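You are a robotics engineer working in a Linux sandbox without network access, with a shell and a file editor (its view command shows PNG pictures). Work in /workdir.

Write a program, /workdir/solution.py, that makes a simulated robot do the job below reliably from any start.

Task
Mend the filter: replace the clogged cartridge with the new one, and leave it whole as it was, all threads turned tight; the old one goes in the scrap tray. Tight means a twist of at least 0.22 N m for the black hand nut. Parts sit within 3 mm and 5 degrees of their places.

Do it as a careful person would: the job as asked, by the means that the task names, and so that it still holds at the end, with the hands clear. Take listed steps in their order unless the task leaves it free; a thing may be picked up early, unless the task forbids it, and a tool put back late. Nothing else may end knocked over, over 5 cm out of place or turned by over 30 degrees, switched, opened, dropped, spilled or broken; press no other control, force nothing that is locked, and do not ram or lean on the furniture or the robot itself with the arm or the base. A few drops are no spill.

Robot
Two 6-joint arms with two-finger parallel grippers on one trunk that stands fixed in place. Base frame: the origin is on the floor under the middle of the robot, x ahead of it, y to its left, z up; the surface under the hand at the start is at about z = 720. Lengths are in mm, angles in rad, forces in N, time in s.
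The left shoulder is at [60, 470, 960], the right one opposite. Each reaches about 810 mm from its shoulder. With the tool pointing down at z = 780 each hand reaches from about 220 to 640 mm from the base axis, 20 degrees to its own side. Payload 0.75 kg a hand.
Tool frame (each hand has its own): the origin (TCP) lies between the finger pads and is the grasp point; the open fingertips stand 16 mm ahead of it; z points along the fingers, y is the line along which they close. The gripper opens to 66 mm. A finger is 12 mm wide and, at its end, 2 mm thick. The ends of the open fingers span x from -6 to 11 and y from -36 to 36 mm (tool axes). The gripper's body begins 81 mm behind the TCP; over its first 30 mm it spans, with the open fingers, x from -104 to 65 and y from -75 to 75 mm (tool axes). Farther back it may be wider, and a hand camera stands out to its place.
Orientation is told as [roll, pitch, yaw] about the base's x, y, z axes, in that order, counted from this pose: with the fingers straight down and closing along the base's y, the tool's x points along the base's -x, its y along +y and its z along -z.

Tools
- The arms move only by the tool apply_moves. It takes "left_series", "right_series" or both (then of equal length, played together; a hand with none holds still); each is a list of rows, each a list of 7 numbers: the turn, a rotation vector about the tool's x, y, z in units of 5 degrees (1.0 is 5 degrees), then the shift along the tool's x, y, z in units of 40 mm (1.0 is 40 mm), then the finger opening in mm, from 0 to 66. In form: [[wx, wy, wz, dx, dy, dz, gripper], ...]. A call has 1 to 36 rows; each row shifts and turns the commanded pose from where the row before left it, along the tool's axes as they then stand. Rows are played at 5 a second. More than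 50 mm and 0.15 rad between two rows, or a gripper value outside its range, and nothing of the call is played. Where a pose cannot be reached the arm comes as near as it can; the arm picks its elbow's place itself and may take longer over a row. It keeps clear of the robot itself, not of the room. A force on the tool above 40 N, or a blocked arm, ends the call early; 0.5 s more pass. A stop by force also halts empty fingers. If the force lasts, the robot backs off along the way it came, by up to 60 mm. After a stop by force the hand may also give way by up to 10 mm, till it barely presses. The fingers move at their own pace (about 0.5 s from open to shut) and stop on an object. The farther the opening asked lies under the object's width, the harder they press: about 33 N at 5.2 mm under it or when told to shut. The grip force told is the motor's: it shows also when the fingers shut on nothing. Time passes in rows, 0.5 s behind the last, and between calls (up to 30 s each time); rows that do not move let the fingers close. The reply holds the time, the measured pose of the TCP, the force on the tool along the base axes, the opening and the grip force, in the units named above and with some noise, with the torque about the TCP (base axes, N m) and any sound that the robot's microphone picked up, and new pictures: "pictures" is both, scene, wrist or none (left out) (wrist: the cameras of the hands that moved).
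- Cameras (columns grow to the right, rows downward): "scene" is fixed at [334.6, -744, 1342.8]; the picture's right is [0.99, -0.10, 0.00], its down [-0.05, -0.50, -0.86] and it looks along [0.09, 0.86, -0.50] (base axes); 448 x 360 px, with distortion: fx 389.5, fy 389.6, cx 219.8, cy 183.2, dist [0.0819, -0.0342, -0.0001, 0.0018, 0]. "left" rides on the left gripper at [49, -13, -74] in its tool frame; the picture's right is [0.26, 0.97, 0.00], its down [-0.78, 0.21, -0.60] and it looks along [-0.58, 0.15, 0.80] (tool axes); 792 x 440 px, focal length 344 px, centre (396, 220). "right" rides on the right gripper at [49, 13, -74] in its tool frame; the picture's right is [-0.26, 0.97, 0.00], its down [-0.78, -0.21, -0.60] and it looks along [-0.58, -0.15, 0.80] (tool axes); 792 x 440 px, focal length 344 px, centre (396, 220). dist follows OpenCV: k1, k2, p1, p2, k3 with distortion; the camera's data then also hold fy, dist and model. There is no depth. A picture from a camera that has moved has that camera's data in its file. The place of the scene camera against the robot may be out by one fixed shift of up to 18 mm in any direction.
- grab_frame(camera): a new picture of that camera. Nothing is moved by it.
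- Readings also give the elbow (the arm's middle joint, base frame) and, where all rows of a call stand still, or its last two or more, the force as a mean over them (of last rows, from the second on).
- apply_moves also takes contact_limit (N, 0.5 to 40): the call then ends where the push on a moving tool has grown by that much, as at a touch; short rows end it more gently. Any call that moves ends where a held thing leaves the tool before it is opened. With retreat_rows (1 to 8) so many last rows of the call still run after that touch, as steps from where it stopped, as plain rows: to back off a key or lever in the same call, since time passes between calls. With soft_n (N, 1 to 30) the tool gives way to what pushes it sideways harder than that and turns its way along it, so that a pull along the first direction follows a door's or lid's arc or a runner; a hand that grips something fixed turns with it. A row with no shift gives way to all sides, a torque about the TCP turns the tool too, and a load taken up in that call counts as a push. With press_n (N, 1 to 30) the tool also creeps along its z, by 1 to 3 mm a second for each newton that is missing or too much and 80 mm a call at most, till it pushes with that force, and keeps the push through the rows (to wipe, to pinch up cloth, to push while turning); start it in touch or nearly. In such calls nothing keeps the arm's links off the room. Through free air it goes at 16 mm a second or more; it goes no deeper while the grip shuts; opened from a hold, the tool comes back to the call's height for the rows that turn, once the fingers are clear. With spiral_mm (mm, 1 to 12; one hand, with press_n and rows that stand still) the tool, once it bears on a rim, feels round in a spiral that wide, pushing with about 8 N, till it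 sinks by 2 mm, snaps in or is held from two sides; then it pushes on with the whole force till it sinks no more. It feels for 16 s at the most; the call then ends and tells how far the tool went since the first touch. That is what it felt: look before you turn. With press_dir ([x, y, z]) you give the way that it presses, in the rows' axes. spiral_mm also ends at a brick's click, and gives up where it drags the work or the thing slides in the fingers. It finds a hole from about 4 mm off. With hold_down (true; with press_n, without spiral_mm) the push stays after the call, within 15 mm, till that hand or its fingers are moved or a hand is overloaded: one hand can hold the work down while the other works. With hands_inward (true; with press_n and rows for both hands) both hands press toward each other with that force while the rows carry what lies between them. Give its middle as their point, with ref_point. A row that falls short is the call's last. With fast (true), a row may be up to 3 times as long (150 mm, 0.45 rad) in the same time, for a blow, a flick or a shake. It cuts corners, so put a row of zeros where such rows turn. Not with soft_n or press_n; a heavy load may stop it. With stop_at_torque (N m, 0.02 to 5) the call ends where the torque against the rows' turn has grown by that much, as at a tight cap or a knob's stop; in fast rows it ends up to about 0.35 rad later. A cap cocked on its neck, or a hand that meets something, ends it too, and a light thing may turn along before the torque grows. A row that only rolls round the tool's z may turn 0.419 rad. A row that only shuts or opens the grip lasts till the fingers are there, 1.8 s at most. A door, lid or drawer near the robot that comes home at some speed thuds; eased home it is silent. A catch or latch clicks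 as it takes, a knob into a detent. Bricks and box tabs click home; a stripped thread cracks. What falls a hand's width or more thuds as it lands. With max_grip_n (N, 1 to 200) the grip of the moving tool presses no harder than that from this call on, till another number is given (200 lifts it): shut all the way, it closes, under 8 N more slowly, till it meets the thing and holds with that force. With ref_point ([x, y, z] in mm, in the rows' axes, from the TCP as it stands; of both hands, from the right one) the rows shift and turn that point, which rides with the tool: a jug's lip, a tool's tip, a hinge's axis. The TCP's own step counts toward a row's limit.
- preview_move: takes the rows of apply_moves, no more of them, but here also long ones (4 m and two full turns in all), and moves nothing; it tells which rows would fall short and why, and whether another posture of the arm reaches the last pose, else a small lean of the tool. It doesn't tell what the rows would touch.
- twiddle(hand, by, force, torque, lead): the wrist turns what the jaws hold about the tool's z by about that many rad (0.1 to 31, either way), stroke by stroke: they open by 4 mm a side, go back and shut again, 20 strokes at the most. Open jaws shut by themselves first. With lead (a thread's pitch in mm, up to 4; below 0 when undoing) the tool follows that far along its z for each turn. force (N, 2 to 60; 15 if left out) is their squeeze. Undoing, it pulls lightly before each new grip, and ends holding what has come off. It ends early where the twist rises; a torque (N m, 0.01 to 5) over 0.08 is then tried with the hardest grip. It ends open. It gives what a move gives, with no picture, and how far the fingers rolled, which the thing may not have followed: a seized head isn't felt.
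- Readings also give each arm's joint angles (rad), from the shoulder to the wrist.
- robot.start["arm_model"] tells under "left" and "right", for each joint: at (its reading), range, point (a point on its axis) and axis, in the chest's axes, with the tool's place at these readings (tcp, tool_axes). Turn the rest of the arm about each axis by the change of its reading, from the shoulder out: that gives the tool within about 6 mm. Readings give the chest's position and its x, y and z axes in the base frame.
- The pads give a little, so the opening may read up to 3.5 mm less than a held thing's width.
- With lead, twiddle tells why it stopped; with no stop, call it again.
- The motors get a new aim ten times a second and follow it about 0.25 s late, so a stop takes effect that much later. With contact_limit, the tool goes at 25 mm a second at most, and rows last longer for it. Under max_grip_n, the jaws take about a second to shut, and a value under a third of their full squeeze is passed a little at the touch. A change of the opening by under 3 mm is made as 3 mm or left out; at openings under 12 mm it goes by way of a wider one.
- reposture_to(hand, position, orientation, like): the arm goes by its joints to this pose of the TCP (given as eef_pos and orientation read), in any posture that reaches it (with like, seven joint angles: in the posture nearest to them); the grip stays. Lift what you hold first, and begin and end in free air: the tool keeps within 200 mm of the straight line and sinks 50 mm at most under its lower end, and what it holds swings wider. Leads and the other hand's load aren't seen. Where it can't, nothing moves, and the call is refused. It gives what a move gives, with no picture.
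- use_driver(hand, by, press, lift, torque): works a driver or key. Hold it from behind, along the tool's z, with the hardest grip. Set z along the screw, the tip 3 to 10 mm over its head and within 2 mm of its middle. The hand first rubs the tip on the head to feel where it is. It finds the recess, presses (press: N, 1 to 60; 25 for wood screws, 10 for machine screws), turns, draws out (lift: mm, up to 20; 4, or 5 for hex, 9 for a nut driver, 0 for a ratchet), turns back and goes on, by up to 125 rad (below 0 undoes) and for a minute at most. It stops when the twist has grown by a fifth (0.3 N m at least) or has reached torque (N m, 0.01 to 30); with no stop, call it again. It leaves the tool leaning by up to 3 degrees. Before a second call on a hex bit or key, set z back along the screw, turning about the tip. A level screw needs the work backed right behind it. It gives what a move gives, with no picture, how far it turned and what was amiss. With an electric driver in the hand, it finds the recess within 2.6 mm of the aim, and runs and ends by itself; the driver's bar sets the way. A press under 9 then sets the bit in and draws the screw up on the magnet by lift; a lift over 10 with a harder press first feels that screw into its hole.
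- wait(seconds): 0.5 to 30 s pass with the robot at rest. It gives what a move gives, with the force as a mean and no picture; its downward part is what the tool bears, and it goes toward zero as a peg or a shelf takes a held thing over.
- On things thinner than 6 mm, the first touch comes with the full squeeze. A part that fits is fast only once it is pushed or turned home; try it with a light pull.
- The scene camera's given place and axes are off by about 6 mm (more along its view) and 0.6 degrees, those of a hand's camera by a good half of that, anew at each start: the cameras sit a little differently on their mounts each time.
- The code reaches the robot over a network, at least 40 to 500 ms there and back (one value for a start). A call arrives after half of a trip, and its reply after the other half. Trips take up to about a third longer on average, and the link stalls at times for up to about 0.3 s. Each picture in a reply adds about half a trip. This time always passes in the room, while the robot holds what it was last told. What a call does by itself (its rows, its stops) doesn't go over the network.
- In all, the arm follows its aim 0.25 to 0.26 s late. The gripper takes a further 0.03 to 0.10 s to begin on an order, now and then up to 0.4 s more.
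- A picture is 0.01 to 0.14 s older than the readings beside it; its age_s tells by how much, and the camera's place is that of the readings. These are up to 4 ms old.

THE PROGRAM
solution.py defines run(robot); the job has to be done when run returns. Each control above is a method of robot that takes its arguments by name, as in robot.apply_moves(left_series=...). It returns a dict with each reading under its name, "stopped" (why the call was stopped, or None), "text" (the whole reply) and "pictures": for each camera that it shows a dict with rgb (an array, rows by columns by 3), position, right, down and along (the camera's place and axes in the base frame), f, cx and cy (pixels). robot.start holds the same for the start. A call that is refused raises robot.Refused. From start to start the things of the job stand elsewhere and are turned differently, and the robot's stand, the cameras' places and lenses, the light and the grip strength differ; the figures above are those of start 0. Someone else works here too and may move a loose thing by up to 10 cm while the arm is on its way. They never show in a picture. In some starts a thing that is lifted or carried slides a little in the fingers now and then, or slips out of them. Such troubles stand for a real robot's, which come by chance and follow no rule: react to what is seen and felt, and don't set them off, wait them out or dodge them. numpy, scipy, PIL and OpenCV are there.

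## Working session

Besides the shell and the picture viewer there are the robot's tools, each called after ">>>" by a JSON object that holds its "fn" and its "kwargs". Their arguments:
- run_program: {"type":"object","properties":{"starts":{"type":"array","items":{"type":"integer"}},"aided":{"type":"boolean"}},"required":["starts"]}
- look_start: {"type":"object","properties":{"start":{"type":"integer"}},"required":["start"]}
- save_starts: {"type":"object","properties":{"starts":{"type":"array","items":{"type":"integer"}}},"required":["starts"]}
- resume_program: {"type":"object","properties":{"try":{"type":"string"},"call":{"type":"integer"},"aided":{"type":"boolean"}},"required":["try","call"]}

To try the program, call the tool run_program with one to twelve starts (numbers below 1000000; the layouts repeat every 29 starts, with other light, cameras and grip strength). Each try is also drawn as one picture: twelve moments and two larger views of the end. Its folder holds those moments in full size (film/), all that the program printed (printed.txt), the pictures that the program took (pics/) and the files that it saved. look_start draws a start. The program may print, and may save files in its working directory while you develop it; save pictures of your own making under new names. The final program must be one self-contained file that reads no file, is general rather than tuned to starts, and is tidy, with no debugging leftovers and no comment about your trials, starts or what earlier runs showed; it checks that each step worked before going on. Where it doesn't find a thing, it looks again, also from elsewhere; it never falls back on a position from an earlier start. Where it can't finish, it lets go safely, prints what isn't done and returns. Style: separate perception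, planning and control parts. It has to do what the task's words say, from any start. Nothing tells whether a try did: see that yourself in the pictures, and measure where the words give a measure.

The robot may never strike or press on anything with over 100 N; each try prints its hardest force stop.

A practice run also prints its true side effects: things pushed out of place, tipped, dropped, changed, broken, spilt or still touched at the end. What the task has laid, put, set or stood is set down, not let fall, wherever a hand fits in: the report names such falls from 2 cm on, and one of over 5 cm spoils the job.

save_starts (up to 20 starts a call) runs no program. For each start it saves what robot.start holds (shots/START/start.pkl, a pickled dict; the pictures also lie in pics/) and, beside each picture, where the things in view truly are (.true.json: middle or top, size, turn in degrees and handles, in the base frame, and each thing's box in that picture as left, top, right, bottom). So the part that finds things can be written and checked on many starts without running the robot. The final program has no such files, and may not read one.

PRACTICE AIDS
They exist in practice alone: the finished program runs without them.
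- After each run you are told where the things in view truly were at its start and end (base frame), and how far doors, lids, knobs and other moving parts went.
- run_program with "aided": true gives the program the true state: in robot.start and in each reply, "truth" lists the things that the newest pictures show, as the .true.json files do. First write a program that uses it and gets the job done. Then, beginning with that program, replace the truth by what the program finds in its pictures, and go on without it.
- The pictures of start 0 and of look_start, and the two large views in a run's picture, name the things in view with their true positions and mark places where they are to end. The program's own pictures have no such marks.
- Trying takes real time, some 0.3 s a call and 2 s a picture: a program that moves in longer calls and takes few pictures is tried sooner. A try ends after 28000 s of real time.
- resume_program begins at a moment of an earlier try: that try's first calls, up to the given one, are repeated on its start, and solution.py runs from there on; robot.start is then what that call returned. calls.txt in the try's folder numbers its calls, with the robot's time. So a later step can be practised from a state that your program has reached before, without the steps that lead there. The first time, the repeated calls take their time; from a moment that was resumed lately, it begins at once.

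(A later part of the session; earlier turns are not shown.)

```bash
cd /workdir; cat src/60_planning.py
```

```text
# ======================================================================================
# Planning: reach, clearance, viewpoints, grasps, free places and ways
# ======================================================================================

JOINT_RANGE = np.array([[-2.9, -1.0, ELBOW_STRAIGHT + 0.28, -2.9, 0.3, -2.93], [2.9, 1.1, 2.7, 2.9, 2.09, 2.93]])
REST = {"left": tool_pose((270, 320, 1060), -0.62, 0.2), "right": tool_pose((270, -320, 1060), 0.62, 0.2)}
CARRY_LEVEL = TABLE + ROD_TOP + 14  # the underside of a carried thing clears everything that stands about
GRIP_HEIGHT = {"nut": 22.0, "housing": 92.0, "base": 102.0, "old cartridge": 76.0, "new cartridge": 76.0}
GRIP_TILTS = (0.15, 0.3, 0.45, 0.6, 0.75, 0.9, 1.05)
TIPPING_TILTS = (-0.75, -0.6, -0.45, -0.3, -0.15, 0.0, 0.15, 0.3, 0.45, 0.6, 0.75)
TURNING_RANGE = 566.0  # from a shoulder, within which an upright hand can turn the nut and lift it


def reachable(hand, *tools, slack=0.0):
    return all((JOINT_RANGE[0] - slack < joints).all() and (joints < JOINT_RANGE[1] + slack).all()
               for joints in map(hand.reading_for, tools))


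def awkwardness(hand, tool):
    """Grows as the wrist is twisted or the elbow stretched; infinite out of reach."""
    if not reachable(hand, tool):
        return np.inf
    joints = hand.reading_for(tool)
    return 0.4 * abs(joints[3]) + 0.1 * abs(joints[5]) + 1.5 * max(0.0, 0.75 + ELBOW_STRAIGHT - joints[2])


def heading_to(hand, point):
    return bearing(SHOULDER[hand.name], point)


def range_to(hand, point):
    return np.hypot(*(point[:2] - SHOULDER[hand.name][:2]))


def backed(tool, distance):
    return tool @ pose(UP * -distance)


def looking_at(hand, point, distance, tilt, swing=0.0):
    """A tool pose that shows a point in the open part of the picture, between the fingertips."""
    sight = CAMERA_MOUNT[hand.name][:3, :3] @ [0, -0.15, 1]
    tool = tool_pose((0, 0, 0), heading_to(hand, point) + swing, tilt)
    return pose(point - apply(tool, CAMERA_MOUNT[hand.name][:3, 3] + sight * distance)) @ tool


def entry_depth(thing):
    """How far the tool is drawn back from its grasp for the fingertips to be clear of the thing."""
    return thing.height - GRIP_HEIGHT[thing.name] + 28


def grip_angle(grasp):
    """The tilt that the hand has in a grasp (its pose in the thing's frame) while the thing is upright."""
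    return np.pi - lean(grasp)


def release_lean(thing, grasp):
    """The least lean at which a thing can be put down without the hand meeting the table.

    A toppled thing may have to be stood up in stages, by way of the leans near which it rests.
    """
    if thing.name == "nut":
        return next((angle for angle in (0.0, 1.0, 1.75) if grip_angle(grasp) - angle <= 0.87), np.pi)
    return 0.0 if grip_angle(grasp) <= 1.35 and grasp[2, 3] > GRIP_HEIGHT[thing.name] - 15 else 1.57


def stands_in(thing, grasp, tilts=GRIP_TILTS):
    """Whether a grasp is one with which a thing can be stood upright among others."""
    return grip_angle(grasp) < max(tilts) + 0.12 and not release_lean(thing, grasp)


def toppled_grasps(thing, frame):
    """The (effort, tool) in which the fingers can close on a thing that lies in a pose. A tube offers its length."""
    heights, rolls = [GRIP_HEIGHT[thing.name]], [0.0]
    if thing.name != "nut":
        heights, rolls = heights + [thing.height / 2, 20.0], [0.0, 0.3, -0.3, 0.6, -0.6]
    count = 12 if lean(frame) > 2.6 else 2
    headings = bearing((0, 0), frame[:3, 2]) + np.arange(count) * 2 * np.pi / count
    fingers = np.vstack([part.points for part in hand_parts(66.0)[2:]])
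    for height, roll, heading, tilt in product(heights, rolls, headings, TIPPING_TILTS):
        tool = pose(apply(frame, UP * height), frame[:3, 2] * roll) @ tool_pose((0, 0, 0), heading, tilt)
        back = max(0.0, TABLE + 4 - apply(tool, fingers)[:, 2].min()) / -tool[2, 2]
        if back < 10 or not roll:
            yield tilt ** 2 + 2 * roll ** 2 + 0.003 * abs(height - thing.height / 2), backed(tool, back)


def within_reach(hand, tool):
    """The pose, drawn towards the shoulder as far as is needed; if that does not help, with the joints held back."""
    for distance in range(0, 240, 12):
        nearer = pose(rot(UP * heading_to(hand, tool[:3, 3])) @ [-distance, 0, 0]) @ tool
        if reachable(hand, nearer):
            return nearer
    return hand.pose_at(np.clip(hand.reading_for(tool), JOINT_RANGE[0] + 0.01, JOINT_RANGE[1] - 0.01))


def sweep(hand, *corners):
    """Poses from corner to corner: on straight ways, with the last joint kept off its stop, or else by the joints."""
    path = []
    for start, end in zip(corners, corners[1:]):
        first, last = hand.reading_for(start), hand.reading_for(end)
        roll = last[5] - first[5]
        unrolled = end @ pose(turn=UP * -roll)
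        count = max(len(line(start, unrolled)), int(abs(roll) / 0.12) + 1)
        leg = [blend(start, unrolled, share) @ pose(turn=UP * roll * share) for share in np.linspace(0, 1, count + 1)]
        if not reachable(hand, *leg, slack=0.05):
            leg = [hand.pose_at(joints) for joints in np.linspace(first, last, 2 * count + 1)]
        path += leg[1:]
    return path


def separation(body, frames, other):
    """The least distance from a thing or a hand of a body, given as (pose, part) pairs, at any of its poses."""
    frame, parts = other.pose(), other.parts
    skin = np.vstack([apply(place, part.skin) for place, part in body])
    skin = np.vstack([apply(inverse(frame) @ one, skin) for one in frames])
    other_skin = np.vstack([part.skin for part in parts])
    other_skin = np.vstack([apply(inverse(one) @ frame, other_skin) for one in frames])
    return min([part.distances(skin).max(1).min() for part in parts]
               + [part.distances(apply(inverse(place), other_skin)).max(1).min() for place, part in body])


class Place:
    """Where a thing is to rest, and at what lean: an offset from the thing that bears it, or a point on the table."""

    def __init__(self, support, offset, leaning=0.0):
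        self.support, self.offset, self.leaning = support, np.array(offset, float), leaning
        self.on_rod = support is not None and support.name == "base"
        self.in_tray = support is not None and support.name == "tray"

    def position(self):
        return apply(self.support.pose(), self.offset) if self.support else self.offset

    def posture(self, thing, grasp):
        """A held thing's pose against an upright frame at the place; it leans so that the hand is raised.

        Scrap that has been picked up lying is laid in its tray.
        """
        leaning = 1.57 if self.in_tray and not stands_in(thing, grasp) else self.leaning
        turns = [rot(grasp[:3, 1] * side * leaning) for side in (1, -1)]
        return thing.resting(min(turns, key=lambda turn: turn[2] @ grasp[:3, 2]))

    def headroom(self):
        """How far a thing has to go straight up to be free of the place."""
        return CARRY_LEVEL - self.position()[2] if self.on_rod else 45.0


def place_of(thing):
    return Place(thing.parent, thing.local[:3, 3])


class Planner:
    def __init__(self, scene):
        self.scene = scene

    # ---- clearance and ways ----

    def clearance(self, hand, tools, ignore=(), gap=None):
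        """The least distance of the hand and its load, at any of the poses, from all other things."""
        held = [thing for thing in self.scene.things.values() if thing.parent is hand]
        own = [(pose(), part) for part in hand_parts(gap or hand.gap)]
        own += [(thing.local, part) for thing in held if thing not in ignore for part in thing.parts]
        skin = np.vstack([apply(frame, part.skin) for frame, part in own])
        least = self.scene.table.room(np.vstack([apply(tool, skin) for tool in tools]))
        for other in self.scene.solids():
            if other is not hand and other not in held and other not in ignore:
                least = min(least, separation(own, tools, other) - (25 if isinstance(other, Hand) else 0))
        return least

    def route(self, hand, goal):
        """Poses from here to the goal: straight if that is clear, else over the top. None if there is no way."""
        start = hand.pose()
        at_ends, top = self.clearance(hand, [start, goal]) - 1, max(start[2, 3], goal[2, 3])
        if at_ends < 1 or not reachable(hand, goal):
            return None
        for margin, height in product((min(25, at_ends), min(10, at_ends / 2)), [None, *np.arange(top, 1140, 35)]):
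            corners = [start, goal]
            if height:
                corners[1:1] = [within_reach(hand, raised(end, height - end[2, 3])) for end in corners]
            path = sweep(hand, *corners)
            if reachable(hand, *path, slack=0.05) and self.clearance(hand, path) >= margin:
                return path
        return None

    def way_over(self, hand, load, goal):
        """A route to the goal on which a load is first raised to the carrying level, and above it if that can be."""
        start = hand.pose()
        high = within_reach(hand, raised(start, max(0.0, CARRY_LEVEL - load.position()[2])))
        for extra in (25, 12, 0):
            up = sweep(hand, start, raised(high, extra))
            over = sweep(hand, raised(high, extra), raised(goal, extra), goal)
            if reachable(hand, *up, *over, slack=0.05) and self.clearance(hand, over) > 9:
                return up + over
        return self.route(hand, goal)

    def way_to_view(self, hand, point, distance, tilt, swing=0.0, margin=30.0):
        """A route to the viewpoint nearest to the wished one that can be had."""
        for farther in (0, 30, 60, 100, 150, 220):
            for more in (0, 0.12, -0.12, 0.25, -0.25, 0.4):
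                tool = looking_at(hand, point, distance + farther, tilt + more, swing)
                if reachable(hand, tool) and tool[2, 3] > 915 and self.clearance(hand, [tool]) > margin:
                    path = self.route(hand, tool)
                    if path:
                        return path
        return None

    # ---- grasps and places ----

    def placing(self, hand, thing, place, grasp=None):
        """The easiest clear way to have a round thing at a place, as it is held or in a given grasp: (cost, tool).

        A thing that is left leaning should point away from the shoulder; so it is easiest to tip up further.
        """
        grasp = inverse(thing.local) if grasp is None else grasp
        spot, posture, options = place.position(), place.posture(thing, grasp), []
        for angle in np.arange(36) * np.pi / 18:
            tool = pose(spot, UP * (heading_to(hand, spot) + angle)) @ posture @ grasp
            if abs(tool[2, 1]) < 0.25 and reachable(hand, tool):
                tools = [tool, backed(tool, entry_depth(thing))] + [raised(tool, place.headroom() / k) for k in (2, 1)]
                outward = rot(UP * angle)[0] @ posture[:3, 2]
                options.append((max(awkwardness(hand, one) for one in tools) + abs(tool[2, 1]) - outward / 2, tools))
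        on_spot = [other for other in self.scene.things.values()
                   if other.name in SEATS and other.parent and np.hypot(*(other.position() - spot)[:2]) < 10]
        on_spot += [place.support] if place.in_tray and lean(posture) > 1 else []
        for cost, tools in sorted(options, key=lambda option: option[0]):
            if cost < np.inf and self.clearance(hand, tools, [thing, *on_spot, *self.scene.hands.values()], 66.0) > 10:
                return cost, tools[0]
        return np.inf, None

    @staticmethod
    def tilts(thing, onward):
        """The tilts at which a thing may be gripped. The nut goes onto the rod in an upright hand, to be turned."""
        if thing.name != "nut":
            return GRIP_TILTS
        return (0.0,) if onward else (0.0, *GRIP_TILTS)

    def suits(self, hand, thing, place, grasp=None):
        """Whether a thing can be put at a place, as it is held or in a given grasp."""
        grasp = inverse(thing.local) if grasp is None else grasp
        return ((place.in_tray or stands_in(thing, grasp, self.tilts(thing, place)))
                and self.placing(hand, thing, place, grasp)[1] is not None)

    def grasp(self, thing, place, onward=None):
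        """The easiest (hand, tool) to take a thing from a place with, such that it can be stood at another; or None."""
        best, choice = np.inf, None
        for hand in self.scene.hands.values():
            for tilt in self.tilts(thing, onward):
                grasp = tool_pose(UP * GRIP_HEIGHT[thing.name], 0, tilt)
                cost, tool = self.placing(hand, thing, place, grasp) if tilt < best else (np.inf, None)
                if onward and cost < np.inf:
                    cost += self.placing(hand, thing, onward, grasp)[0]
                if cost + tilt < best:
                    best, choice = cost + tilt, (hand, tool)
        return choice

    def relaying(self, thing, onward):
        """The (hand, tool) to take a thing with, to put it where it can be taken anew for the onward place; or None."""
        for tilt, hand in product(self.tilts(thing, None), self.scene.hands.values()):
            grasp = tool_pose(UP * GRIP_HEIGHT[thing.name], 0, tilt)
            tool = self.placing(hand, thing, place_of(thing), grasp)[1]
            if tool is not None and self.parking(hand, thing, onward, grasp):
                return hand, tool
        return None

    def lying_holds(self, thing, frame, most_lean, margin):
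        """The clear (hand, tool, grasp) on a thing that lies in a pose, to put it down at a lean; the best first."""
        hands, body, options = list(self.scene.hands.values()), [(pose(), GRIPPER_BODY), (pose(), CAMERA_BODY)], []
        for (effort, tool), hand in product(toppled_grasps(thing, frame), hands):
            grasp, tools = inverse(frame) @ tool, [tool, backed(tool, entry_depth(thing)), raised(tool, 45)]
            leaning = release_lean(thing, grasp)
            if leaning < most_lean:
                cost = effort + max(awkwardness(hand, one) for one in tools) + (grip_angle(grasp) - leaning) ** 2
                options.append((cost + 2 * leaning, hand, tools, grasp))
        for cost, hand, tools, grasp in sorted(options, key=lambda option: option[0]):
            if (cost < np.inf and separation(body, [thing.pose() @ grasp], thing) > 5
                    and self.clearance(hand, tools, [thing, *hands], 66.0) > margin):
                yield hand, tools[0], grasp

    def tipping(self, thing, onward):
        """The easiest (hand, tool) to take a toppled thing with, to put it down as upright as can be; or None."""
        if "cartridge" in thing.name and not any(self.lying_holds(thing, thing.pose(), 1.0, 6)):
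            thing.swap_ends()  # they are alike
        for margin in (6, 1):
            holds = list(islice(self.lying_holds(thing, thing.pose(), lean(thing.pose()) + 0.3, margin), 12))
            for hand, tool, grasp in holds:
                if onward and self.suits(hand, thing, onward, grasp):
                    return hand, tool
            for hand, tool, grasp in holds:
                if self.parking(hand, thing, grasp=grasp):
                    return hand, tool
        return None

    def has_way(self, thing, shift):
        """Whether a thing can slide so far over the table, past the other things."""
        body, ignore = [(pose(), part) for part in thing.parts], self.scene.group(thing)
        frames = [pose(shift * share) @ thing.pose() for share in np.linspace(0.2, 1, 5)]
        return all(separation(body, frames, other) > min(10, separation(body, [thing.pose()], other) - 2)
                   for other in self.scene.things.values() if other.known and other not in ignore)

    def stroking(self, thing, way):
        """The easiest (hand, tool, end) to push a toppled thing along with the tips of the shut fingers; or None.

        The tips rise to the thing's top as they go, so that it rolls under them and does not jam.
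        """
        hands, body, options = list(self.scene.hands.values()), [(pose(), part) for part in hand_parts(0.0)], []
        half = thing.middle()[2] - TABLE
        for hand, swing, tilt, share in product(hands, (0, 0.5, -0.5), GRIP_TILTS[:5], (0.0, 0.35, 0.7)):
            heading = heading_to(hand, thing.middle()) + swing
            amid = backed(tool_pose(thing.middle() + UP * half * share, heading, tilt), 16)
            behind = (pose(-way * back) @ amid for back in range(12, 90, 3))
            tool = next((one for one in behind if separation(body, [one], thing) > 0), None)
            if tool is not None:
                tip = apply(tool, UP * 16) + way * 80 + UP * (half * (1 - share) + 3)
                tools = [tool, backed(tool, entry_depth(thing)), backed(tool_pose(tip, heading, 0.75 * tilt), 16)]
                overhang = max(0.0, -tool[:3, 2] @ way)
                options.append((max(awkwardness(hand, one) for one in tools) + 2 * overhang + share, hand, tools))
        for cost, hand, tools in sorted(options, key=lambda option: option[0]):
            if (cost < np.inf and self.clearance(hand, tools, [thing, *hands], 1.0) > -4
                    and self.clearance(hand, tools[1:2], hands, 66.0) > 3):
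                return hand, tools[0], tools[2]
        return None

    def nudging(self, thing):
        """A stroke, across a toppled thing or along it, towards the nearest place where it can be taken; or None."""
        frame, heading = thing.pose(), bearing((0, 0), thing.pose()[:3, 2])
        for distance, quarter in product((40, 80, 130), (1, 3, 0, 2)):
            way = rot(UP * (heading + quarter * np.pi / 2))[:, 0]
            if (self.scene.table.inland(thing.middle() + way * distance) > 60 and self.has_way(thing, way * distance)
                    and any(self.lying_holds(thing, pose(way * distance) @ frame, lean(frame) + 0.3, 10))):
                plan = self.stroking(thing, way)
                if plan:
                    return plan
        return None

    def leads_on(self, thing, spot, frame, onward):
        """Whether a thing that is put on a spot can be taken again, to be tipped up further or brought onward."""
        if spot.leaning:
            return any(self.lying_holds(thing, frame, spot.leaning - 0.3, 10))
        return self.grasp(thing, spot, onward) is not None

    def free_places(self, thing):
        """The cells of the table, each with a cost for standing a thing there: bare all round, far from the edges."""
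        cells = self.scene.table.cells.reshape(-1, 3)
        room, edge = (10 * cv2.distanceTransform(np.pad(area, 1).astype(np.uint8), cv2.DIST_L2, 5)[1:-1, 1:-1].ravel()
                      for area in (self.scene.table.bare, self.scene.table.top()))
        cost = np.where(room > thing.radius + 22, 0.01 * np.maximum(0, 100 - room), np.inf)
        cost += 0.006 * np.maximum(0, 170 - edge)
        for other in self.scene.things.values():
            if other.known and other is not thing:
                local = apply(inverse(other.pose()), cells)
                apart = np.min([part.distances(local)[:, :16].max(1) for part in other.parts], axis=0)
                cost += np.where(apart > thing.radius + 30, 0.008 * np.maximum(0, 140 - apart), np.inf)
        return cells, cost

    def parking(self, hand, thing, onward=None, grasp=None):
        """The best free place for a hand to put a thing down, from which it can be brought to another; or None."""
        grasp = inverse(thing.local) if grasp is None else grasp
        leaning = release_lean(thing, grasp)
        onward = None if leaning else onward
        cells, crowding = self.free_places(thing)
        cost = crowding + 0.002 * np.linalg.norm(cells - thing.position(), axis=1)
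        cost += 0.003 * np.maximum(0, cells[:, 0] - 480)
        next_hand = min(self.scene.hands.values(), key=lambda one: range_to(one, onward.position())) if onward else hand
        for one in {hand, next_hand}:
            ranges = np.linalg.norm(cells[:, :2] - SHOULDER[one.name][:2], axis=1)
            cost += 0.006 * np.maximum(0, np.maximum(350 - ranges, ranges - (410 if leaning else 490)))
        for passed_over in range(25, 105, 2):
            best = cost.argmin()
            spot = Place(None, cells[best], leaning)
            effort, tool = self.placing(hand, thing, spot, grasp) if cost[best] < np.inf else (np.inf, None)
            if effort < 1.2:
                frame = tool @ inverse(grasp)
                ends = apply(frame, np.outer([thing.radius, thing.height - thing.radius], UP))
                under = [np.linalg.norm(cells - end, axis=1).argmin() for end in ends]
                if crowding[under].max() < np.inf and self.leads_on(thing, spot, frame, onward):
                    return spot
            cost[np.linalg.norm(cells - cells[best], axis=1) < passed_over] = np.inf
        return None

    # ---- shifting the whole filter ----

    def shifts_into_range(self):
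        """Ways to shift the filter after which an upright hand reaches its nut, the shortest first."""
        foot, shifts = self.scene.things["base"].position(), []
        for hand, aside in product(self.scene.hands.values(), (0.0, 0.3, -0.3, 0.6, -0.6)):
            distance = (range_to(hand, foot) - TURNING_RANGE + 18) / np.cos(aside)
            shifts.append(rot(UP * (heading_to(hand, foot) + aside)) @ [-distance, 0, 0])
        return sorted(shifts, key=np.linalg.norm)

    def shifting(self, shifts):
        """The (hand, tool, shift) to slide the filter with, by the first shift that has room; or None.

        The pads are a hinge about the line on which they close, so the pull should go nearly along that line.
        """
        base = self.scene.things["base"]
        centre = base.position() + UP * GRIP_HEIGHT["base"]
        whole, shifts = self.scene.group(base), [shift for shift in shifts if self.has_way(base, shift)]
        for swings, shift in product(((1.05, -1.05, 0.8, -0.8), (0.5, -0.5, 0.0)), shifts):
            hand = min(self.scene.hands.values(), key=lambda one: range_to(one, centre + shift / 2))
            outward = shift * np.sign(shift @ (centre - SHOULDER[hand.name]))
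            for swing, tilt in product(swings, (0.45, 0.6, 0.3)):  # a tilted hand keeps the elbow bent
                tool = tool_pose(centre, bearing((0, 0), outward) + swing, tilt)
                tools = [tool, backed(tool, entry_depth(base)), pose(shift) @ tool]
                if (max(awkwardness(hand, one) for one in tools) < 0.6
                        and self.clearance(hand, tools[:2], [*whole[1:], *self.scene.hands.values()], 66.0) > 5):
                    return hand, tool, shift
        return None
```

```bash
cd /workdir; cat src/70_job.py src/72_handling.py
```

```text
# ======================================================================================
# The job, part 1: moving about and looking
# ======================================================================================

SURVEY_POINTS = [(430, -40), (560, -200), (560, 170), (380, -240), (380, 170), (520, -400), (650, -30)]


class Looking:
    def __init__(self, robot):
        self.rig = Rig(robot)
        self.scene, self.arms = self.rig.scene, self.rig.arms
        self.planner = Planner(self.scene)
        self.base, self.housing, self.nut, self.old, self.new, self.tray = self.scene.things.values()
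        self.needed = list(self.scene.things.values())
        self.first_turn = None  # how the base stood at the beginning
        self.shifted = np.zeros(3)  # how far the hands have slid the filter

    def other(self, arm):
        return self.arms["left" if arm.side == "right" else "right"]

    def nearest(self, point):
        return sorted(self.arms.values(), key=lambda arm: range_to(arm.hand, point))

    def go(self, arm, path):
        if path is None:
            raise Trouble(f"the {arm.side} hand has no free way")
        if not arm.command_known:
            arm.synchronise()
        arm.follow(path)

    def travel(self, arm, goal):
        if np.linalg.norm(difference(arm.hand.pose(), goal) * spread(1, 100)) > 3:
            self.go(arm, self.planner.route(arm.hand, goal))

    def rest(self, arm):
        if np.linalg.norm(arm.error(REST[arm.side])) > 30:
            self.travel(arm, REST[arm.side])

    def look(self, arm, seek=()):
        """Takes a picture. Returns the things that showed where they are now believed to be."""
        view = self.rig.view(arm)
        seen = self.scene.observe(view)
        for thing in seek:
            if not thing.known and (self.scene.search_rod(view, thing) or self.scene.search(view, thing)):
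                seen += self.scene.group(thing)
        if self.housing in seen and self.housing.toppled():
            self.scene.tell_ends(view, self.housing)
        return seen

    def look_at(self, arm, point, distance, tilt, swing=0.0, seek=(), margin=30.0):
        path = self.planner.way_to_view(arm.hand, np.array(point, float), distance, tilt, swing, margin)
        if path is None:
            return []
        self.go(arm, path)
        return self.look(arm, seek)

    def free_arms(self, point):
        """The arms, first those that hold nothing and then by their range to a point."""
        return sorted(self.nearest(point), key=lambda arm: self.scene.load(arm.hand) is not None)

    def confirm(self, thing):
        """Looks closely, from two more sides, at a thing that may have fallen over. Returns whether it shows."""
        sightings = 0
        for arm, swing in product(self.free_arms(thing.middle()), (0.8, -0.8, 0.0)):
            if sightings < 2:
                self.rest(self.other(arm))
                sightings += thing in self.look_at(arm, thing.middle(), 330, 0.05, swing)
        return sightings > 0

    def find(self, things):
        """Looks over the table, with either hand and from several sides, until all the things are known."""
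        last_places = {thing: thing.local for thing in things}
        first = [thing.position()[:2] for thing in things if thing.position().any()]
        for swing, (x, y) in product((0.0, 0.5, -0.5), first + SURVEY_POINTS):
            missing, point = [thing for thing in things if not thing.known], np.array([x, y, TABLE + 40])
            if not missing:
                return
            arm = self.free_arms(point)[0]
            self.rest(self.other(arm))
            self.look_at(arm, point, 450, 0.05, swing, missing)
            for thing in missing:
                if thing.known and thing.disturbed and thing.parent is None and not self.confirm(thing):
                    thing.reset(None, last_places[thing])
                    thing.known = False
        missing = [thing.name for thing in things if not thing.known]
        if missing:
            raise Trouble("the " + " and the ".join(missing) + " cannot be found")

    def calibrate(self):
        """Learns how each camera sits on its hand, from pictures of the fingers in changing light."""
        for arm in self.arms.values():
            arm.synchronise()
            arm.move(REST[arm.side])
        for arm in self.arms.values():
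            views = []
            for roll in (1.4, 0.7, -0.7, -1.4, 0.0):
                arm.move(REST[arm.side] @ pose(turn=UP * roll))
                views.append(self.rig.view(arm))
            if self.scene.fit_fingers(views) < 0.8:
                raise Trouble(f"the {arm.side} camera does not show its fingers")

    def survey(self):
        """Finds the things, then shows each arm the filter from several sides to learn that arm's errors."""
        wanted = (self.base, self.tray, self.new)
        for arm in self.arms.values():
            self.look(arm, wanted)
        self.find(wanted)
        for arm in self.nearest(self.base.position())[::-1]:
            self.rest(self.other(arm))
            for distance, tilt, swing in ((380, 0.35, 0), (300, 0.0, 0.6), (300, 0.0, -0.6), (290, -0.15, 0)):
                self.look_at(arm, self.base.position() + UP * 80, distance, tilt, swing)
        self.first_turn = self.base.pose()[:3, :3]


# ======================================================================================
# The job, part 2: taking things and standing them somewhere
# ======================================================================================

NUDGED = spread((1.0, 1.0, 0), (0, 0, 0.02))
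SIDE_STEPS = np.array([(0, 0), (0, 0), (2, 0), (-2, 0), (0, 2), (0, -2), (3, 3), (-3, 3), (-3, -3), (3, -3)])

# The stretches of its way down the rod, in heights above its seat, on which a part can catch.
NARROWS = {"new cartridge": ((130, 106), (26, -12)), "housing": ((134, 92), (24, -12)), "nut": ((10, -12),)}


class Handling(Looking):
    def watch(self, arm, point):
        """Has the other hand look at what this one does, leaving it room to swing round."""
        return self.look_at(self.other(arm), point, 330, 0.42, margin=75)

    def holder(self, thing):
        return self.arms[thing.parent.name] if isinstance(thing.parent, Hand) else None

    # ---- taking ----

    def approach(self, arm, thing, tool, opening):
        """Brings the fingers to a thing, checking on the way. False if the thing has moved meanwhile."""
        planned, entry, centre = thing.pose(), entry_depth(thing), UP * GRIP_HEIGHT[thing.name]

        def shift():
            return apply(thing.pose(), centre) - apply(planned, centre)

        def aim(back):
            return backed(pose(shift()) @ tool, back)

        self.rest(self.other(arm))
        arm.command_known = False
        for back in (entry + 65, entry):
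            if back > entry and self.planner.clearance(arm.hand, [within_reach(arm.hand, aim(back))]) < 8:
                continue
            self.travel(arm, within_reach(arm.hand, aim(back)))
            if thing not in self.look(arm):
                raise Lost(self.scene.root(thing), "is not seen")
            if np.linalg.norm(shift()) > 12 or lean(inverse(planned) @ thing.pose()) > 0.12:
                return False
        if opening != arm.opening:
            arm.fingers(opening)
        arm.settle(aim(entry - 2), 1.3, 4)
        arm.move(aim(entry - 24), 10)
        if not arm.settle(aim(entry - 24), 2, 4, tries=3):
            raise Trouble(f"the fingers do not go round the {thing.name}")
        arm.move(aim(0), 10)
        arm.settle(aim(0), 1.3, 2.5, tries=3)
        if arm.error(aim(0))[2] > 4 or np.hypot(*arm.error(aim(0))[:2]) > 4:
            raise Trouble(f"the fingers do not get down to their grip on the {thing.name}")
        return True

    def reach(self, thing, choose, opening=66.0):
        """Brings a hand to a thing, as choose() plans it for where it stands. Returns the arm and the plan."""
        for _ in range(4):
            choice = choose()
            if choice is None:
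                raise Trouble(f"the {thing.name} cannot be reached")
            if self.approach(self.arms[choice[0].name], thing, choice[1], opening):
                return self.arms[choice[0].name], choice
        raise Lost(self.scene.root(thing), "does not stay in its place")

    def grip(self, arm, thing):
        if abs(arm.fingers(0) - WIDTH[thing.name]) > (6 if thing.toppled() else 3.5):
            raise Lost(thing, "is not where the fingers have sought it")

    def lift(self, arm, thing):
        """Draws a gripped thing straight out of its place; or, if the filter would come along, leaves it there."""
        place, start, standing, foot = place_of(thing), arm.hand.pose(), thing.local, self.base.position()
        held = inverse(start) @ thing.pose()
        held[1, 3] -= apply(held, UP * GRIP_HEIGHT[thing.name])[1]  # the pads have centred it
        thing.reset(arm.hand, held, spread(1.0, (0.015, 0.015, 0.03)))
        heights, sags = ((10, 22), (8, 5)) if thing is self.nut else ((20, 42), (26, 18))
        for height in heights if place.on_rod else ():
            arm.move(raised(start, height), 4, free=False)
            self.base.loosen(NUDGED)
            sag = sags[0] if self.base in self.look(self.other(arm)) else sags[1]
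            if arm.error(start)[2] < height - sag or np.linalg.norm(self.base.position() - foot) > 4:
                arm.move(start, 4, free=False)
                thing.reset(self.base, standing, spread(0.5, (0.002, 0.002, 0.05)))
                return False
        arm.move(raised(start, place.headroom()), 15)
        self.look(arm)
        return True

    def nudge(self, thing):
        """Pushes a toppled thing some way out of a place where it cannot be taken, and finds it again."""
        arm, (_, start, end) = self.reach(thing, lambda: self.planner.nudging(thing), opening=0.0)
        arm.move(pose(arm.error(start)) @ end, 6, free=False)
        thing.local = pose((end - start)[:3, 3] * [0.5, 0.5, 0]) @ thing.local
        arm.move(within_reach(arm.hand, raised(arm.hand.pose(), 50)))
        arm.fingers(66)
        self.scene.forget(thing)
        self.find([thing])

    def take(self, thing, onward=None):
        """Takes a thing; if that can be, in a grasp with which it can be stood at the place. Returns the arm."""
        def choose():
            if thing.toppled():
                return self.planner.tipping(thing, onward)
            return self.planner.grasp(thing, place_of(thing), onward) or self.planner.relaying(thing, onward)

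        for _ in range(6):
            if not thing.toppled() or choose():
                break
            self.nudge(thing)
        arm, _ = self.reach(thing, choose)
        if thing.parent is self.base:
            self.watch(arm, thing.position() + UP * 60)
        self.grip(arm, thing)
        if not self.lift(arm, thing):
            raise Trouble(f"the {thing.name} does not come off")
        return arm

    def fetch(self, thing, place):
        """Gets a thing into a hand that can stand it at the place, by way of the table if need be."""
        for _ in range(6):
            arm = self.holder(thing) or self.take(thing, place)
            if self.planner.suits(arm.hand, thing, place):
                return arm
            self.park(arm, thing, place)
        raise Trouble(f"the place for the {thing.name} cannot be reached")

    # ---- standing ----

    def standing(self, thing, place, height=0.0, aside=(0, 0)):
        """The tool pose, turned least from the present one, that has the held thing in its posture over the place."""
        posture = place.posture(thing, inverse(thing.local))
        frame = pose(place.position() + np.r_[aside, height], righted(thing.pose() @ inverse(posture)))
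        return frame @ posture @ inverse(thing.local)

    def carry(self, arm, thing, place):
        """Carries a held thing to above a place, and makes sure that the place is still there."""
        for _ in range(4):
            planned, tool = place.position(), self.planner.placing(arm.hand, thing, place)[1]
            if tool is None:
                raise Trouble(f"the place for the {thing.name} cannot be reached")
            self.rest(self.other(arm))
            above = within_reach(arm.hand, raised(tool, CARRY_LEVEL - planned[2]))
            self.go(arm, self.planner.way_over(arm.hand, thing, above))
            seen = self.look(arm)
            if place.on_rod or place.support and place.support not in seen:
                seen += self.watch(arm, planned + UP * (100 if place.on_rod else 30))
            if place.support and place.support not in seen:
                raise Lost(place.support, "is not seen")
            if np.linalg.norm(place.position() - planned) < 10:
                return
        raise Lost(place.support, "does not stay in its place")

    def line_up(self, arm, thing, place, height, aside):
        """Holds a thing upright at a height over its place on the rod, as both cameras see it."""
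        arm.move(self.standing(thing, place, height, aside), 12)
        for _ in range(4):
            thing.loosen(spread(0.4, 0.004))
            if self.base not in self.look(arm) + self.look(self.other(arm)):
                raise Lost(self.base, "is not seen")
            tool, foot = self.standing(thing, place, height, aside), thing.local[:3, 3]
            far = np.hypot(*arm.error(tool, foot)[:2]) > 2.5 or lean(thing.pose()) > 0.03
            if arm.settle(tool, 0.9, 2.5, foot) and not far:
                return

    def height_over(self, arm, thing, place):
        """How far a held thing is above its place on the rod, as the other hand sees it."""
        thing.loosen(spread((0.5, 0.5, 2.0), 0.004))
        self.base.loosen(NUDGED)
        self.look(arm)
        self.look(self.other(arm))
        return thing.position()[2] - place.position()[2]

    def mount(self, arm, thing, place):
        """Lets a held thing down the rod until it bears on its place; where it catches, tries a little to each side."""
        for top, bottom in NARROWS[thing.name]:
            for aside in SIDE_STEPS:
                self.line_up(arm, thing, place, top, aside)
                stopped = arm.lower(self.standing(thing, place, bottom, aside), -bottom, 9 if bottom > 0 else 4.5)
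                if not stopped and bottom > 0 or stopped and abs(self.height_over(arm, thing, place)) < 2:
                    break
            else:
                raise Trouble(f"the {thing.name} does not go home")

    def set_down(self, arm, thing, place):
        """Lets a held thing down until the table or the tray bears it."""
        arm.move(self.standing(thing, place, 45))
        self.look(arm)
        arm.move(self.standing(thing, place, 7), 10)
        if not arm.lower(self.standing(thing, place, -20), 20) or arm.error(self.standing(thing, place))[2] > 14:
            raise Trouble(f"the {thing.name} does not come to stand")

    def leave(self, thing, place):
        """From now on a held thing is reckoned as standing at the place."""
        frame = self.standing(thing, place) @ thing.local
        frame[:2, 3] = thing.position()[:2]
        if place.support:
            sigma = spread((1, 1, 0.5) if place.on_rod else (2, 2, 0), (0, 0, 0.05))
            thing.reset(place.support, inverse(place.support.pose()) @ frame, sigma)
        else:
            thing.reset(None, frame)
            thing.loosen_on_table(2, 0.05)
        thing.disturbed &= place.support is None

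    def let_go(self, arm, thing):
        """Opens the fingers, draws them off a thing and checks that it has stayed."""
        arm.relax()
        arm.fingers(66)
        arm.move(within_reach(arm.hand, backed(arm.hand.pose(), entry_depth(thing) + 6)), 15)
        if thing not in self.look(arm):
            raise Lost(self.scene.root(thing), "is not seen")

    def put(self, arm, thing, place):
        self.carry(arm, thing, place)
        (self.mount if place.on_rod else self.set_down)(arm, thing, place)
        self.leave(thing, place)
        self.let_go(arm, thing)

    def park(self, arm, thing, onward=None):
        """Puts a held thing on a free spot of the table, from which it can be brought to the onward place."""
        spot = self.planner.parking(arm.hand, thing, onward) or self.planner.parking(arm.hand, thing)
        if spot is None:
            raise Trouble(f"there is no free place for the {thing.name}")
        self.put(arm, thing, spot)

    def shift_filter(self, shifts):
        """Slides the filter by one of the shifts that shifts() offers, held low so that it does not tip."""
        arm, (_, _, shift) = self.reach(self.base, lambda: self.planner.shifting(shifts()))
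        self.grip(arm, self.base)
        start = arm.hand.pose()
        try:
            arm.move(pose(shift) @ start, 4, free=False)
        finally:
            self.shifted += arm.error(start) * [1, 1, 0]
            self.base.local = pose(arm.error(start) * [1, 1, 0]) @ self.base.local
            self.base.loosen(spread((5, 5, 0), (0, 0, 0.05)))
        reckoned = self.base.position()
        self.let_go(arm, self.base)
        self.shifted += self.base.position() - reckoned
```

```bash
cd /workdir; cat src/74_threading.py src/80_main.py; cat dev/full.py dev/inject3.py dev/mk.sh
```

```text
# ======================================================================================
# The job, part 3: undoing the nut and doing it up
# ======================================================================================

LEAD = THREAD_PITCH / (2 * np.pi)
SWING = 2.6  # the hand rolls so far to either side
TIGHT = 0.42  # N m at the wrist: 0.22 are asked for, and the wrist's friction and noise take up to 0.1
TIGHT_ENOUGH = 0.33  # where the twist gets no higher, because the pads or the base slip
LOOSE = 0.2  # a nut that runs freely stays under this
DRAGGING = 0.12  # with much more than this, the nut would spin the base
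SEAT_STIFFNESS = 1.3  # N m for each rad, once the nut bears on the housing


class Threading(Handling):
    """The upright hand turns the nut with its last joint; positive angles do it up."""

    def nut_height(self):
        return self.nut.local[2, 3] - SEATS["nut"]

    def bring_near(self):
        """Moves the filter closer if it stands too far off for an upright hand to turn the nut."""
        for _ in range(4):
            if min(range_to(hand, self.base.position()) for hand in self.scene.hands.values()) < TURNING_RANGE:
                return
            self.shift_filter(self.planner.shifts_into_range)
        raise Trouble("the filter cannot be brought within reach")

    def put_back(self):
        """Moves the filter back to where it stood, if it has been brought closer or has wandered."""
        for _ in range(3):
            if np.linalg.norm(self.shifted) > 15:
                self.shift_filter(lambda: [-self.shifted])

    def stroke_pose(self, hand, roll=0.0):
        centre = self.nut.position() + UP * GRIP_HEIGHT["nut"]
        return tool_pose(centre, heading_to(hand, centre), roll=roll)

    def stroke_angle(self, arm):
        across = self.stroke_pose(arm.hand)[:3, :3].T @ arm.hand.pose()[:3, 0]
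        return np.arctan2(across[1], across[0])

    def reach_nut(self):
        def choose():
            hand = self.nearest(self.nut.position())[0].hand
            return (hand, self.stroke_pose(hand)) if reachable(hand, self.stroke_pose(hand)) else None

        arm, _ = self.reach(self.nut, choose)
        self.watch(arm, self.base.position() + UP * 110)
        return arm

    def turn_nut(self, arm, angle, pace=0.41, **options):
        """Rolls the gripping hand, and takes it that the nut has followed. Returns whether it was stopped."""
        start = arm.joints()[5]
        stopped = arm.roll(angle, pace, **options)
        turned, height = arm.joints()[5] - start, self.nut_height()
        drop = np.clip(turned * LEAD, min(0.0, height - THREAD_LENGTH), max(0.0, height))
        self.nut.local = pose(UP * -drop) @ self.nut.local @ pose(turn=UP * -turned)
        self.nut.loosen(spread((0.1, 0.1, 0.05 + 0.04 * abs(turned)), (0, 0, 0.03)))
        self.base.loosen(NUDGED * min(1.0, abs(turned)))
        return bool(stopped)

    def regrip(self, arm, roll):
        """Takes a new grip on the nut, with the hand rolled to an angle."""
        arm.fingers(52)
        if not arm.command_known:
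            arm.synchronise()
        arm.roll(roll - self.stroke_angle(arm))
        foot = self.base.position()
        if self.nut not in self.look(arm):
            raise Lost(self.base, "is not seen")
        self.shifted += self.base.position() - foot
        arm.settle(self.stroke_pose(arm.hand, self.stroke_angle(arm)), 1.0, 2.0)
        self.grip(arm, self.nut)

    def break_loose(self, arm):
        """Starts the nut, bearing down so that the base does not spin instead; if it does, it is turned back."""
        for push in (12, 22):
            self.regrip(arm, SWING)
            arm.bear_down(push)
            self.turn_nut(arm, -0.45, 0.08)
            loose = abs(arm.twist()) < LOOSE
            if not loose:
                self.turn_nut(arm, 0.45, 0.08)
            arm.relax()
            if loose:
                return
        raise Trouble("the nut does not come loose")

    def nut_is_up(self):
        return self.nut_height() > THREAD_LENGTH - 1.5

    def undo(self, arm):
        """Turns the nut off its thread and lifts it. A nut that seems merely to rest on the rod is tried first."""
        if self.nut_is_up():
            self.regrip(arm, 0.0)
            if self.lift(arm, self.nut):
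                return
        elif self.nut_height() < 2.5:
            self.break_loose(arm)
        left = (THREAD_LENGTH - self.nut_height()) / LEAD + SWING
        for _ in range(16):
            # An odd stroke comes first, so that the nut leaves the thread in the middle of a whole one.
            stroke = left % (2 * SWING) if left > 2 * SWING and left % (2 * SWING) > 0.5 else 2 * SWING
            self.regrip(arm, stroke - SWING)
            start = arm.joints()[5]
            if left > stroke + SWING:
                arm.bear_down(7)
            stuck = self.turn_nut(arm, -stroke, stop_at_torque=DRAGGING)
            left -= start - arm.joints()[5]
            arm.relax()
            if left < 0.6 or stuck and self.nut_is_up():
                self.look(self.other(arm))
                if self.lift(arm, self.nut):
                    return
            if stuck:
                self.break_loose(arm)
        raise Trouble("the nut does not come off")

    def start_thread(self):
        """Sets the nut on the rod, with the hand rolled back for a stroke. Returns the arm."""
        place = Place(self.base, UP * (SEATS["nut"] + THREAD_LENGTH))
        arm = self.fetch(self.nut, place)
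        self.carry(arm, self.nut, place)
        arm.roll(-SWING - arm.joints()[5])
        self.mount(arm, self.nut, place)
        self.leave(self.nut, place)
        return arm

    def run_down(self, arm):
        """Turns the gripped nut, stroke by stroke, until it meets resistance. False if it never does."""
        for _ in range(12):
            arm.bear_down(7)
            pace = 0.41 if self.nut_height() > 2 else 0.2
            met = self.turn_nut(arm, 2 * SWING, pace, stop_at_torque=DRAGGING) or arm.twist() > LOOSE
            arm.relax()
            self.regrip(arm, -SWING)
            if met:
                return True
        return False

    def tighten(self, arm):
        """Winds the gripped nut on in short steps until it is tight. False if it turns on freely."""
        arm.bear_down(12)
        start, step, twists, tight = arm.joints()[5], 0.07, [0.0], False
        while not tight and arm.joints()[5] - start < 1.0:
            self.turn_nut(arm, step, 0.08)
            twists.append(arm.twist())
            tight = twists[-1] >= TIGHT or min(twists[-3:]) >= TIGHT_ENOUGH
            step = np.clip((TIGHT + 0.06 - twists[-1]) / SEAT_STIFFNESS, 0.06, 0.2)
        arm.relax()
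        return tight

    def turn_back(self, arm):
        """Undoing can walk the loose base round; the tight nut, still gripped, turns it back."""
        angle = rotvec(self.base.pose()[:3, :3] @ self.first_turn.T)[2]
        if 0.25 < angle < 2.5:
            arm.roll(angle, 0.08)
            self.base.local = self.base.local @ pose(turn=UP * -angle)
            self.base.loosen(spread((3, 3, 0), (0, 0, 0.1)))

    def do_up(self, arm):
        """Runs the gripped nut down and tightens it. False if it does not go down or stays loose."""
        for _ in range(3):
            if not self.run_down(arm):
                return False
            if self.tighten(arm):
                return self.nut_height() < 2.5
            self.regrip(arm, -SWING)
        return False


# ======================================================================================
# The job, part 4: the steps in their order, and what to do when one fails
# ======================================================================================

class Job(Threading):
    def seat(self, thing):
        return Place(self.base, UP * SEATS[thing.name])

    def bring(self, thing, place):
        if thing.parent is not place.support or thing.position()[2] - place.position()[2] > 3:
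            self.put(self.fetch(thing, place), thing, place)

    def remove_nut(self):
        if self.nut.parent is self.base:
            self.bring_near()
            self.undo(self.reach_nut())
        if self.holder(self.nut):
            self.park(self.holder(self.nut), self.nut, self.seat(self.nut))

    def remove_housing(self):
        if self.housing.parent:
            self.park(self.holder(self.housing) or self.take(self.housing), self.housing, self.seat(self.housing))

    def scrap_old(self):
        off_middle = np.hypot(*(self.old.middle() - self.tray.position())[:2])
        if self.holder(self.old) or off_middle > 50:
            self.bring(self.old, Place(self.tray, UP * TRAY_FLOOR))

    def fit_new(self):
        self.bring(self.new, self.seat(self.new))

    def fit_housing(self):
        self.bring(self.housing, self.seat(self.housing))

    def fit_nut(self):
        if not self.holder(self.nut):
            self.bring_near()
        if self.nut.parent is self.base:
            arm = self.reach_nut()
            self.regrip(arm, -SWING)
        else:
            arm = self.start_thread()
        if not self.do_up(arm):
            self.undo(arm)
            raise Trouble("the nut does not go down on its thread")
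        self.turn_back(arm)
        self.let_go(arm, self.nut)

    def clear_hands(self):
        for arm in self.arms.values():
            self.rest(arm)

    def withdraw(self, arm):
        """Gets a hand out from among the things, with what it holds."""
        arm.synchronise()
        load, tool = self.scene.load(arm.hand), arm.hand.pose()
        if load:
            arm.move(within_reach(arm.hand, raised(tool, max(0.0, CARRY_LEVEL - load.position()[2]))), 15)
        else:
            arm.fingers(66)
            if tool[2, 3] < CARRY_LEVEL + 40:
                arm.move(within_reach(arm.hand, backed(tool, 70)), 15)

    def recover(self, trouble):
        """Gets the hands clear and finds again what is lost."""
        for arm in self.arms.values():
            self.withdraw(arm)
        if isinstance(trouble, Lost) and not self.holder(trouble.thing):
            self.scene.forget(trouble.thing)
        self.find([thing for thing in self.needed if not thing.known and thing.parent is None])

    def attempt(self, step):
        """Does a step; each one can be begun again from wherever it has failed."""
        trouble = None
        for _ in range(8):
            try:
                if trouble:
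                    self.recover(trouble)
                return step()
            except (Trouble, self.rig.robot.Refused) as error:
                print(f"Trouble: {error}")
                trouble = error
        raise trouble

    def give_up(self):
        """Stands what is held on the table, lets go and gets the hands clear."""
        for arm in self.arms.values():
            try:
                self.withdraw(arm)
                if self.scene.load(arm.hand):
                    self.park(arm, self.scene.load(arm.hand))
                self.rest(arm)
            except (Trouble, self.rig.robot.Refused) as error:
                print(f"The {arm.side} hand could not get clear: {error}")

    def mend(self):
        steps = [("set the cameras up", self.calibrate), ("find the parts", self.survey),
                 ("take the nut off", self.remove_nut),
                 ("take the housing off", self.remove_housing), ("put the old cartridge in the tray", self.scrap_old),
                 ("put the new cartridge in", self.fit_new), ("put the housing on", self.fit_housing),
                 ("do the nut up tight", self.fit_nut), ("put the filter back in its place", self.put_back),
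                 ("get the hands clear", self.clear_hands)]
        undone = []
        for index, (name, step) in enumerate(steps):
            try:
                self.attempt(step)
            except (Trouble, self.rig.robot.Refused):
                self.give_up()
                if step != self.scrap_old or self.old.parent not in (None, self.tray):
                    undone += [later for later, _ in steps[index:]]
                    break
                undone.append(name)  # the old cartridge is off the rod, so the filter can still be made whole
            if step == self.scrap_old:
                self.needed = [self.base, self.housing, self.nut, self.new]
        print("Not done: " + "; ".join(undone) + "." if undone else "The filter is mended.")


def run(robot):
    Job(robot).mend()
traced(Handling,'approach','lift','take','carry','line_up','mount','set_down','let_go','park','height_over','shift_filter')
traced(Threading,'undo','break_loose','start_thread','run_down','tighten','do_up')
traced(Job,'recover','give_up')
traced(Arm,'lower','haul')
_tw=Arm.twist
def _twist(s):
    r=_tw(s)
    if abs(r)>.12: state(s,'twist %.2f'%r)
    return r
Arm.twist=_twist
_st=Arm.settle
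def _settle(s,tool,*a,**k):
    n=len(s.rig.robot.log); r=_st(s,tool,*a,**k); n=len(s.rig.robot.log)-n
    SET.append(n)
    if not r: print('   settle failed',n,s.error(tool))
    return r
Arm.settle=_settle; SET=[]
def run(robot):
    import io, contextlib
    robot=Logged(robot); out=io.StringIO()
    try:
        with contextlib.redirect_stdout(out):
            J=Job(robot)
            if 'SNAP' in globals(): restore(J,SNAP); resumed(J)
            else: J.mend()
        print('settles',np.bincount(SET),'calls',len(robot.log),'t',J.rig.reply['clock'])
    except Exception: traceback.print_exc()
    finally:
        robot.save(); open('trace.txt','w').write(out.getvalue())
        print(*[l[:170] if l[0]!='#' and l[0]!=' ' else ' '.join(l.split()[:3])[:18] for l in out.getvalue().split('\n') if (l[:3] in('Tro','Not','The') or ' twist ' in l) and not ('slipped' in l and 'NAME' in globals())],sep=' | '); print('AT',[t.split()[0] for t in TROUBLES])
TROUBLES=[]
_rec=Job.recover
def _recover(s,t):
    TROUBLES.append('#%d %s'%(len(s.rig.robot.log)-1,str(t)[:60])); return _rec(s,t)
Job.recover=_recover
# dev only: drop one part again and again, tilted and moving, and let the job's own recovery fetch it
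NAME='housing'; WORD='housing'; N=3; ST={}
def tr(rig,word):
    for k in range(len(rig.robot.log)-1,0,-1):
        for t in rig.robot.log[k][2].get('truth') or []:
            if word in t['name'] and 'centre' in t: return '%s t%s'%([int(x) for x in t['centre']],t.get('tilt'))
_li=Handling.lift
def _lift(s,arm,thing):
    ST['left']=None
    if thing.name==NAME and ST['armed']: ST['left']=ST['rng'].uniform(190,350) if thing.parent is s.base else ST['rng'].uniform(70,260)
    return _li(s,arm,thing)
Handling.lift=_lift
_fo=Arm.follow
def _follow(s,path,**k):
    t=s.rig.scene.load(s.hand)
    if t and ST.get('left'):
        p=s.hand.position()
        for i,T in enumerate(path):
            ST['left']-=np.linalg.norm(T[:3,3]-p); p=T[:3,3]
            if ST['left']<=0:
                ST['left']=None; ST['armed']=False; a=ST['rng'].uniform(0,6.28); T2=T@pose(turn=np.array([np.cos(a),np.sin(a),0])*.22)
                over=np.hypot(*(T[:3,3]-s.rig.scene.things['base'].position())[:2])<70
                _fo(s,path[:i+1]+([T2] if reachable(s.hand,T2) and not over else []),**k); print('The DROP',t.position().round().astype(int).tolist(),'#%d'%len(s.rig.robot.log))
                s.fingers(min(66,WIDTH[t.name]+7)); s.fingers(0); return
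    return _fo(s,path,**k)
Arm.follow=_follow
_rc=Job.recover
def _rec2(s,t):
    _rc(s,t)
    if isinstance(t,Lost) and t.thing.name==NAME:
        e=t.thing.middle().round().astype(int).tolist(); print('The found',e,'t%d'%np.degrees(lean(t.thing.pose())),'true',tr(s.rig,WORD))
Job.recover=_rec2
_nu=Handling.nudge
def _nudge(s,t):
    try: _nu(s,t)
    finally: print('The nudge #%d'%len(s.rig.robot.log),tr(s.rig,WORD))
Handling.nudge=_nudge
def mend(J):
    ST.update(armed=False,rng=np.random.default_rng(int(abs(J.rig.robot.start['left_eef_pos'][0])*10+abs(J.rig.robot.start['right_eef_pos'][1])*1000)))
    try:
        for step in (J.calibrate,J.survey,J.remove_nut): J.attempt(step)
        ST['armed']=True; J.attempt(J.remove_housing)
        for k in range(N-1):
            ST['armed']=True
            def again():
                a=J.fetch(J.housing,J.seat(J.housing))
                if ST['armed']: J.carry(a,J.housing,J.seat(J.housing))
                J.park(a,J.housing,J.seat(J.housing))
            J.attempt(again); print('The ok')
    except Trouble as e: print('Not',e)
Job.mend=mend
#!/bin/bash
cd /workdir; cat src/*.py dev/devlog.py dev/devfit.py "$@" > solution.py; python3 -c "import solution" && date
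```

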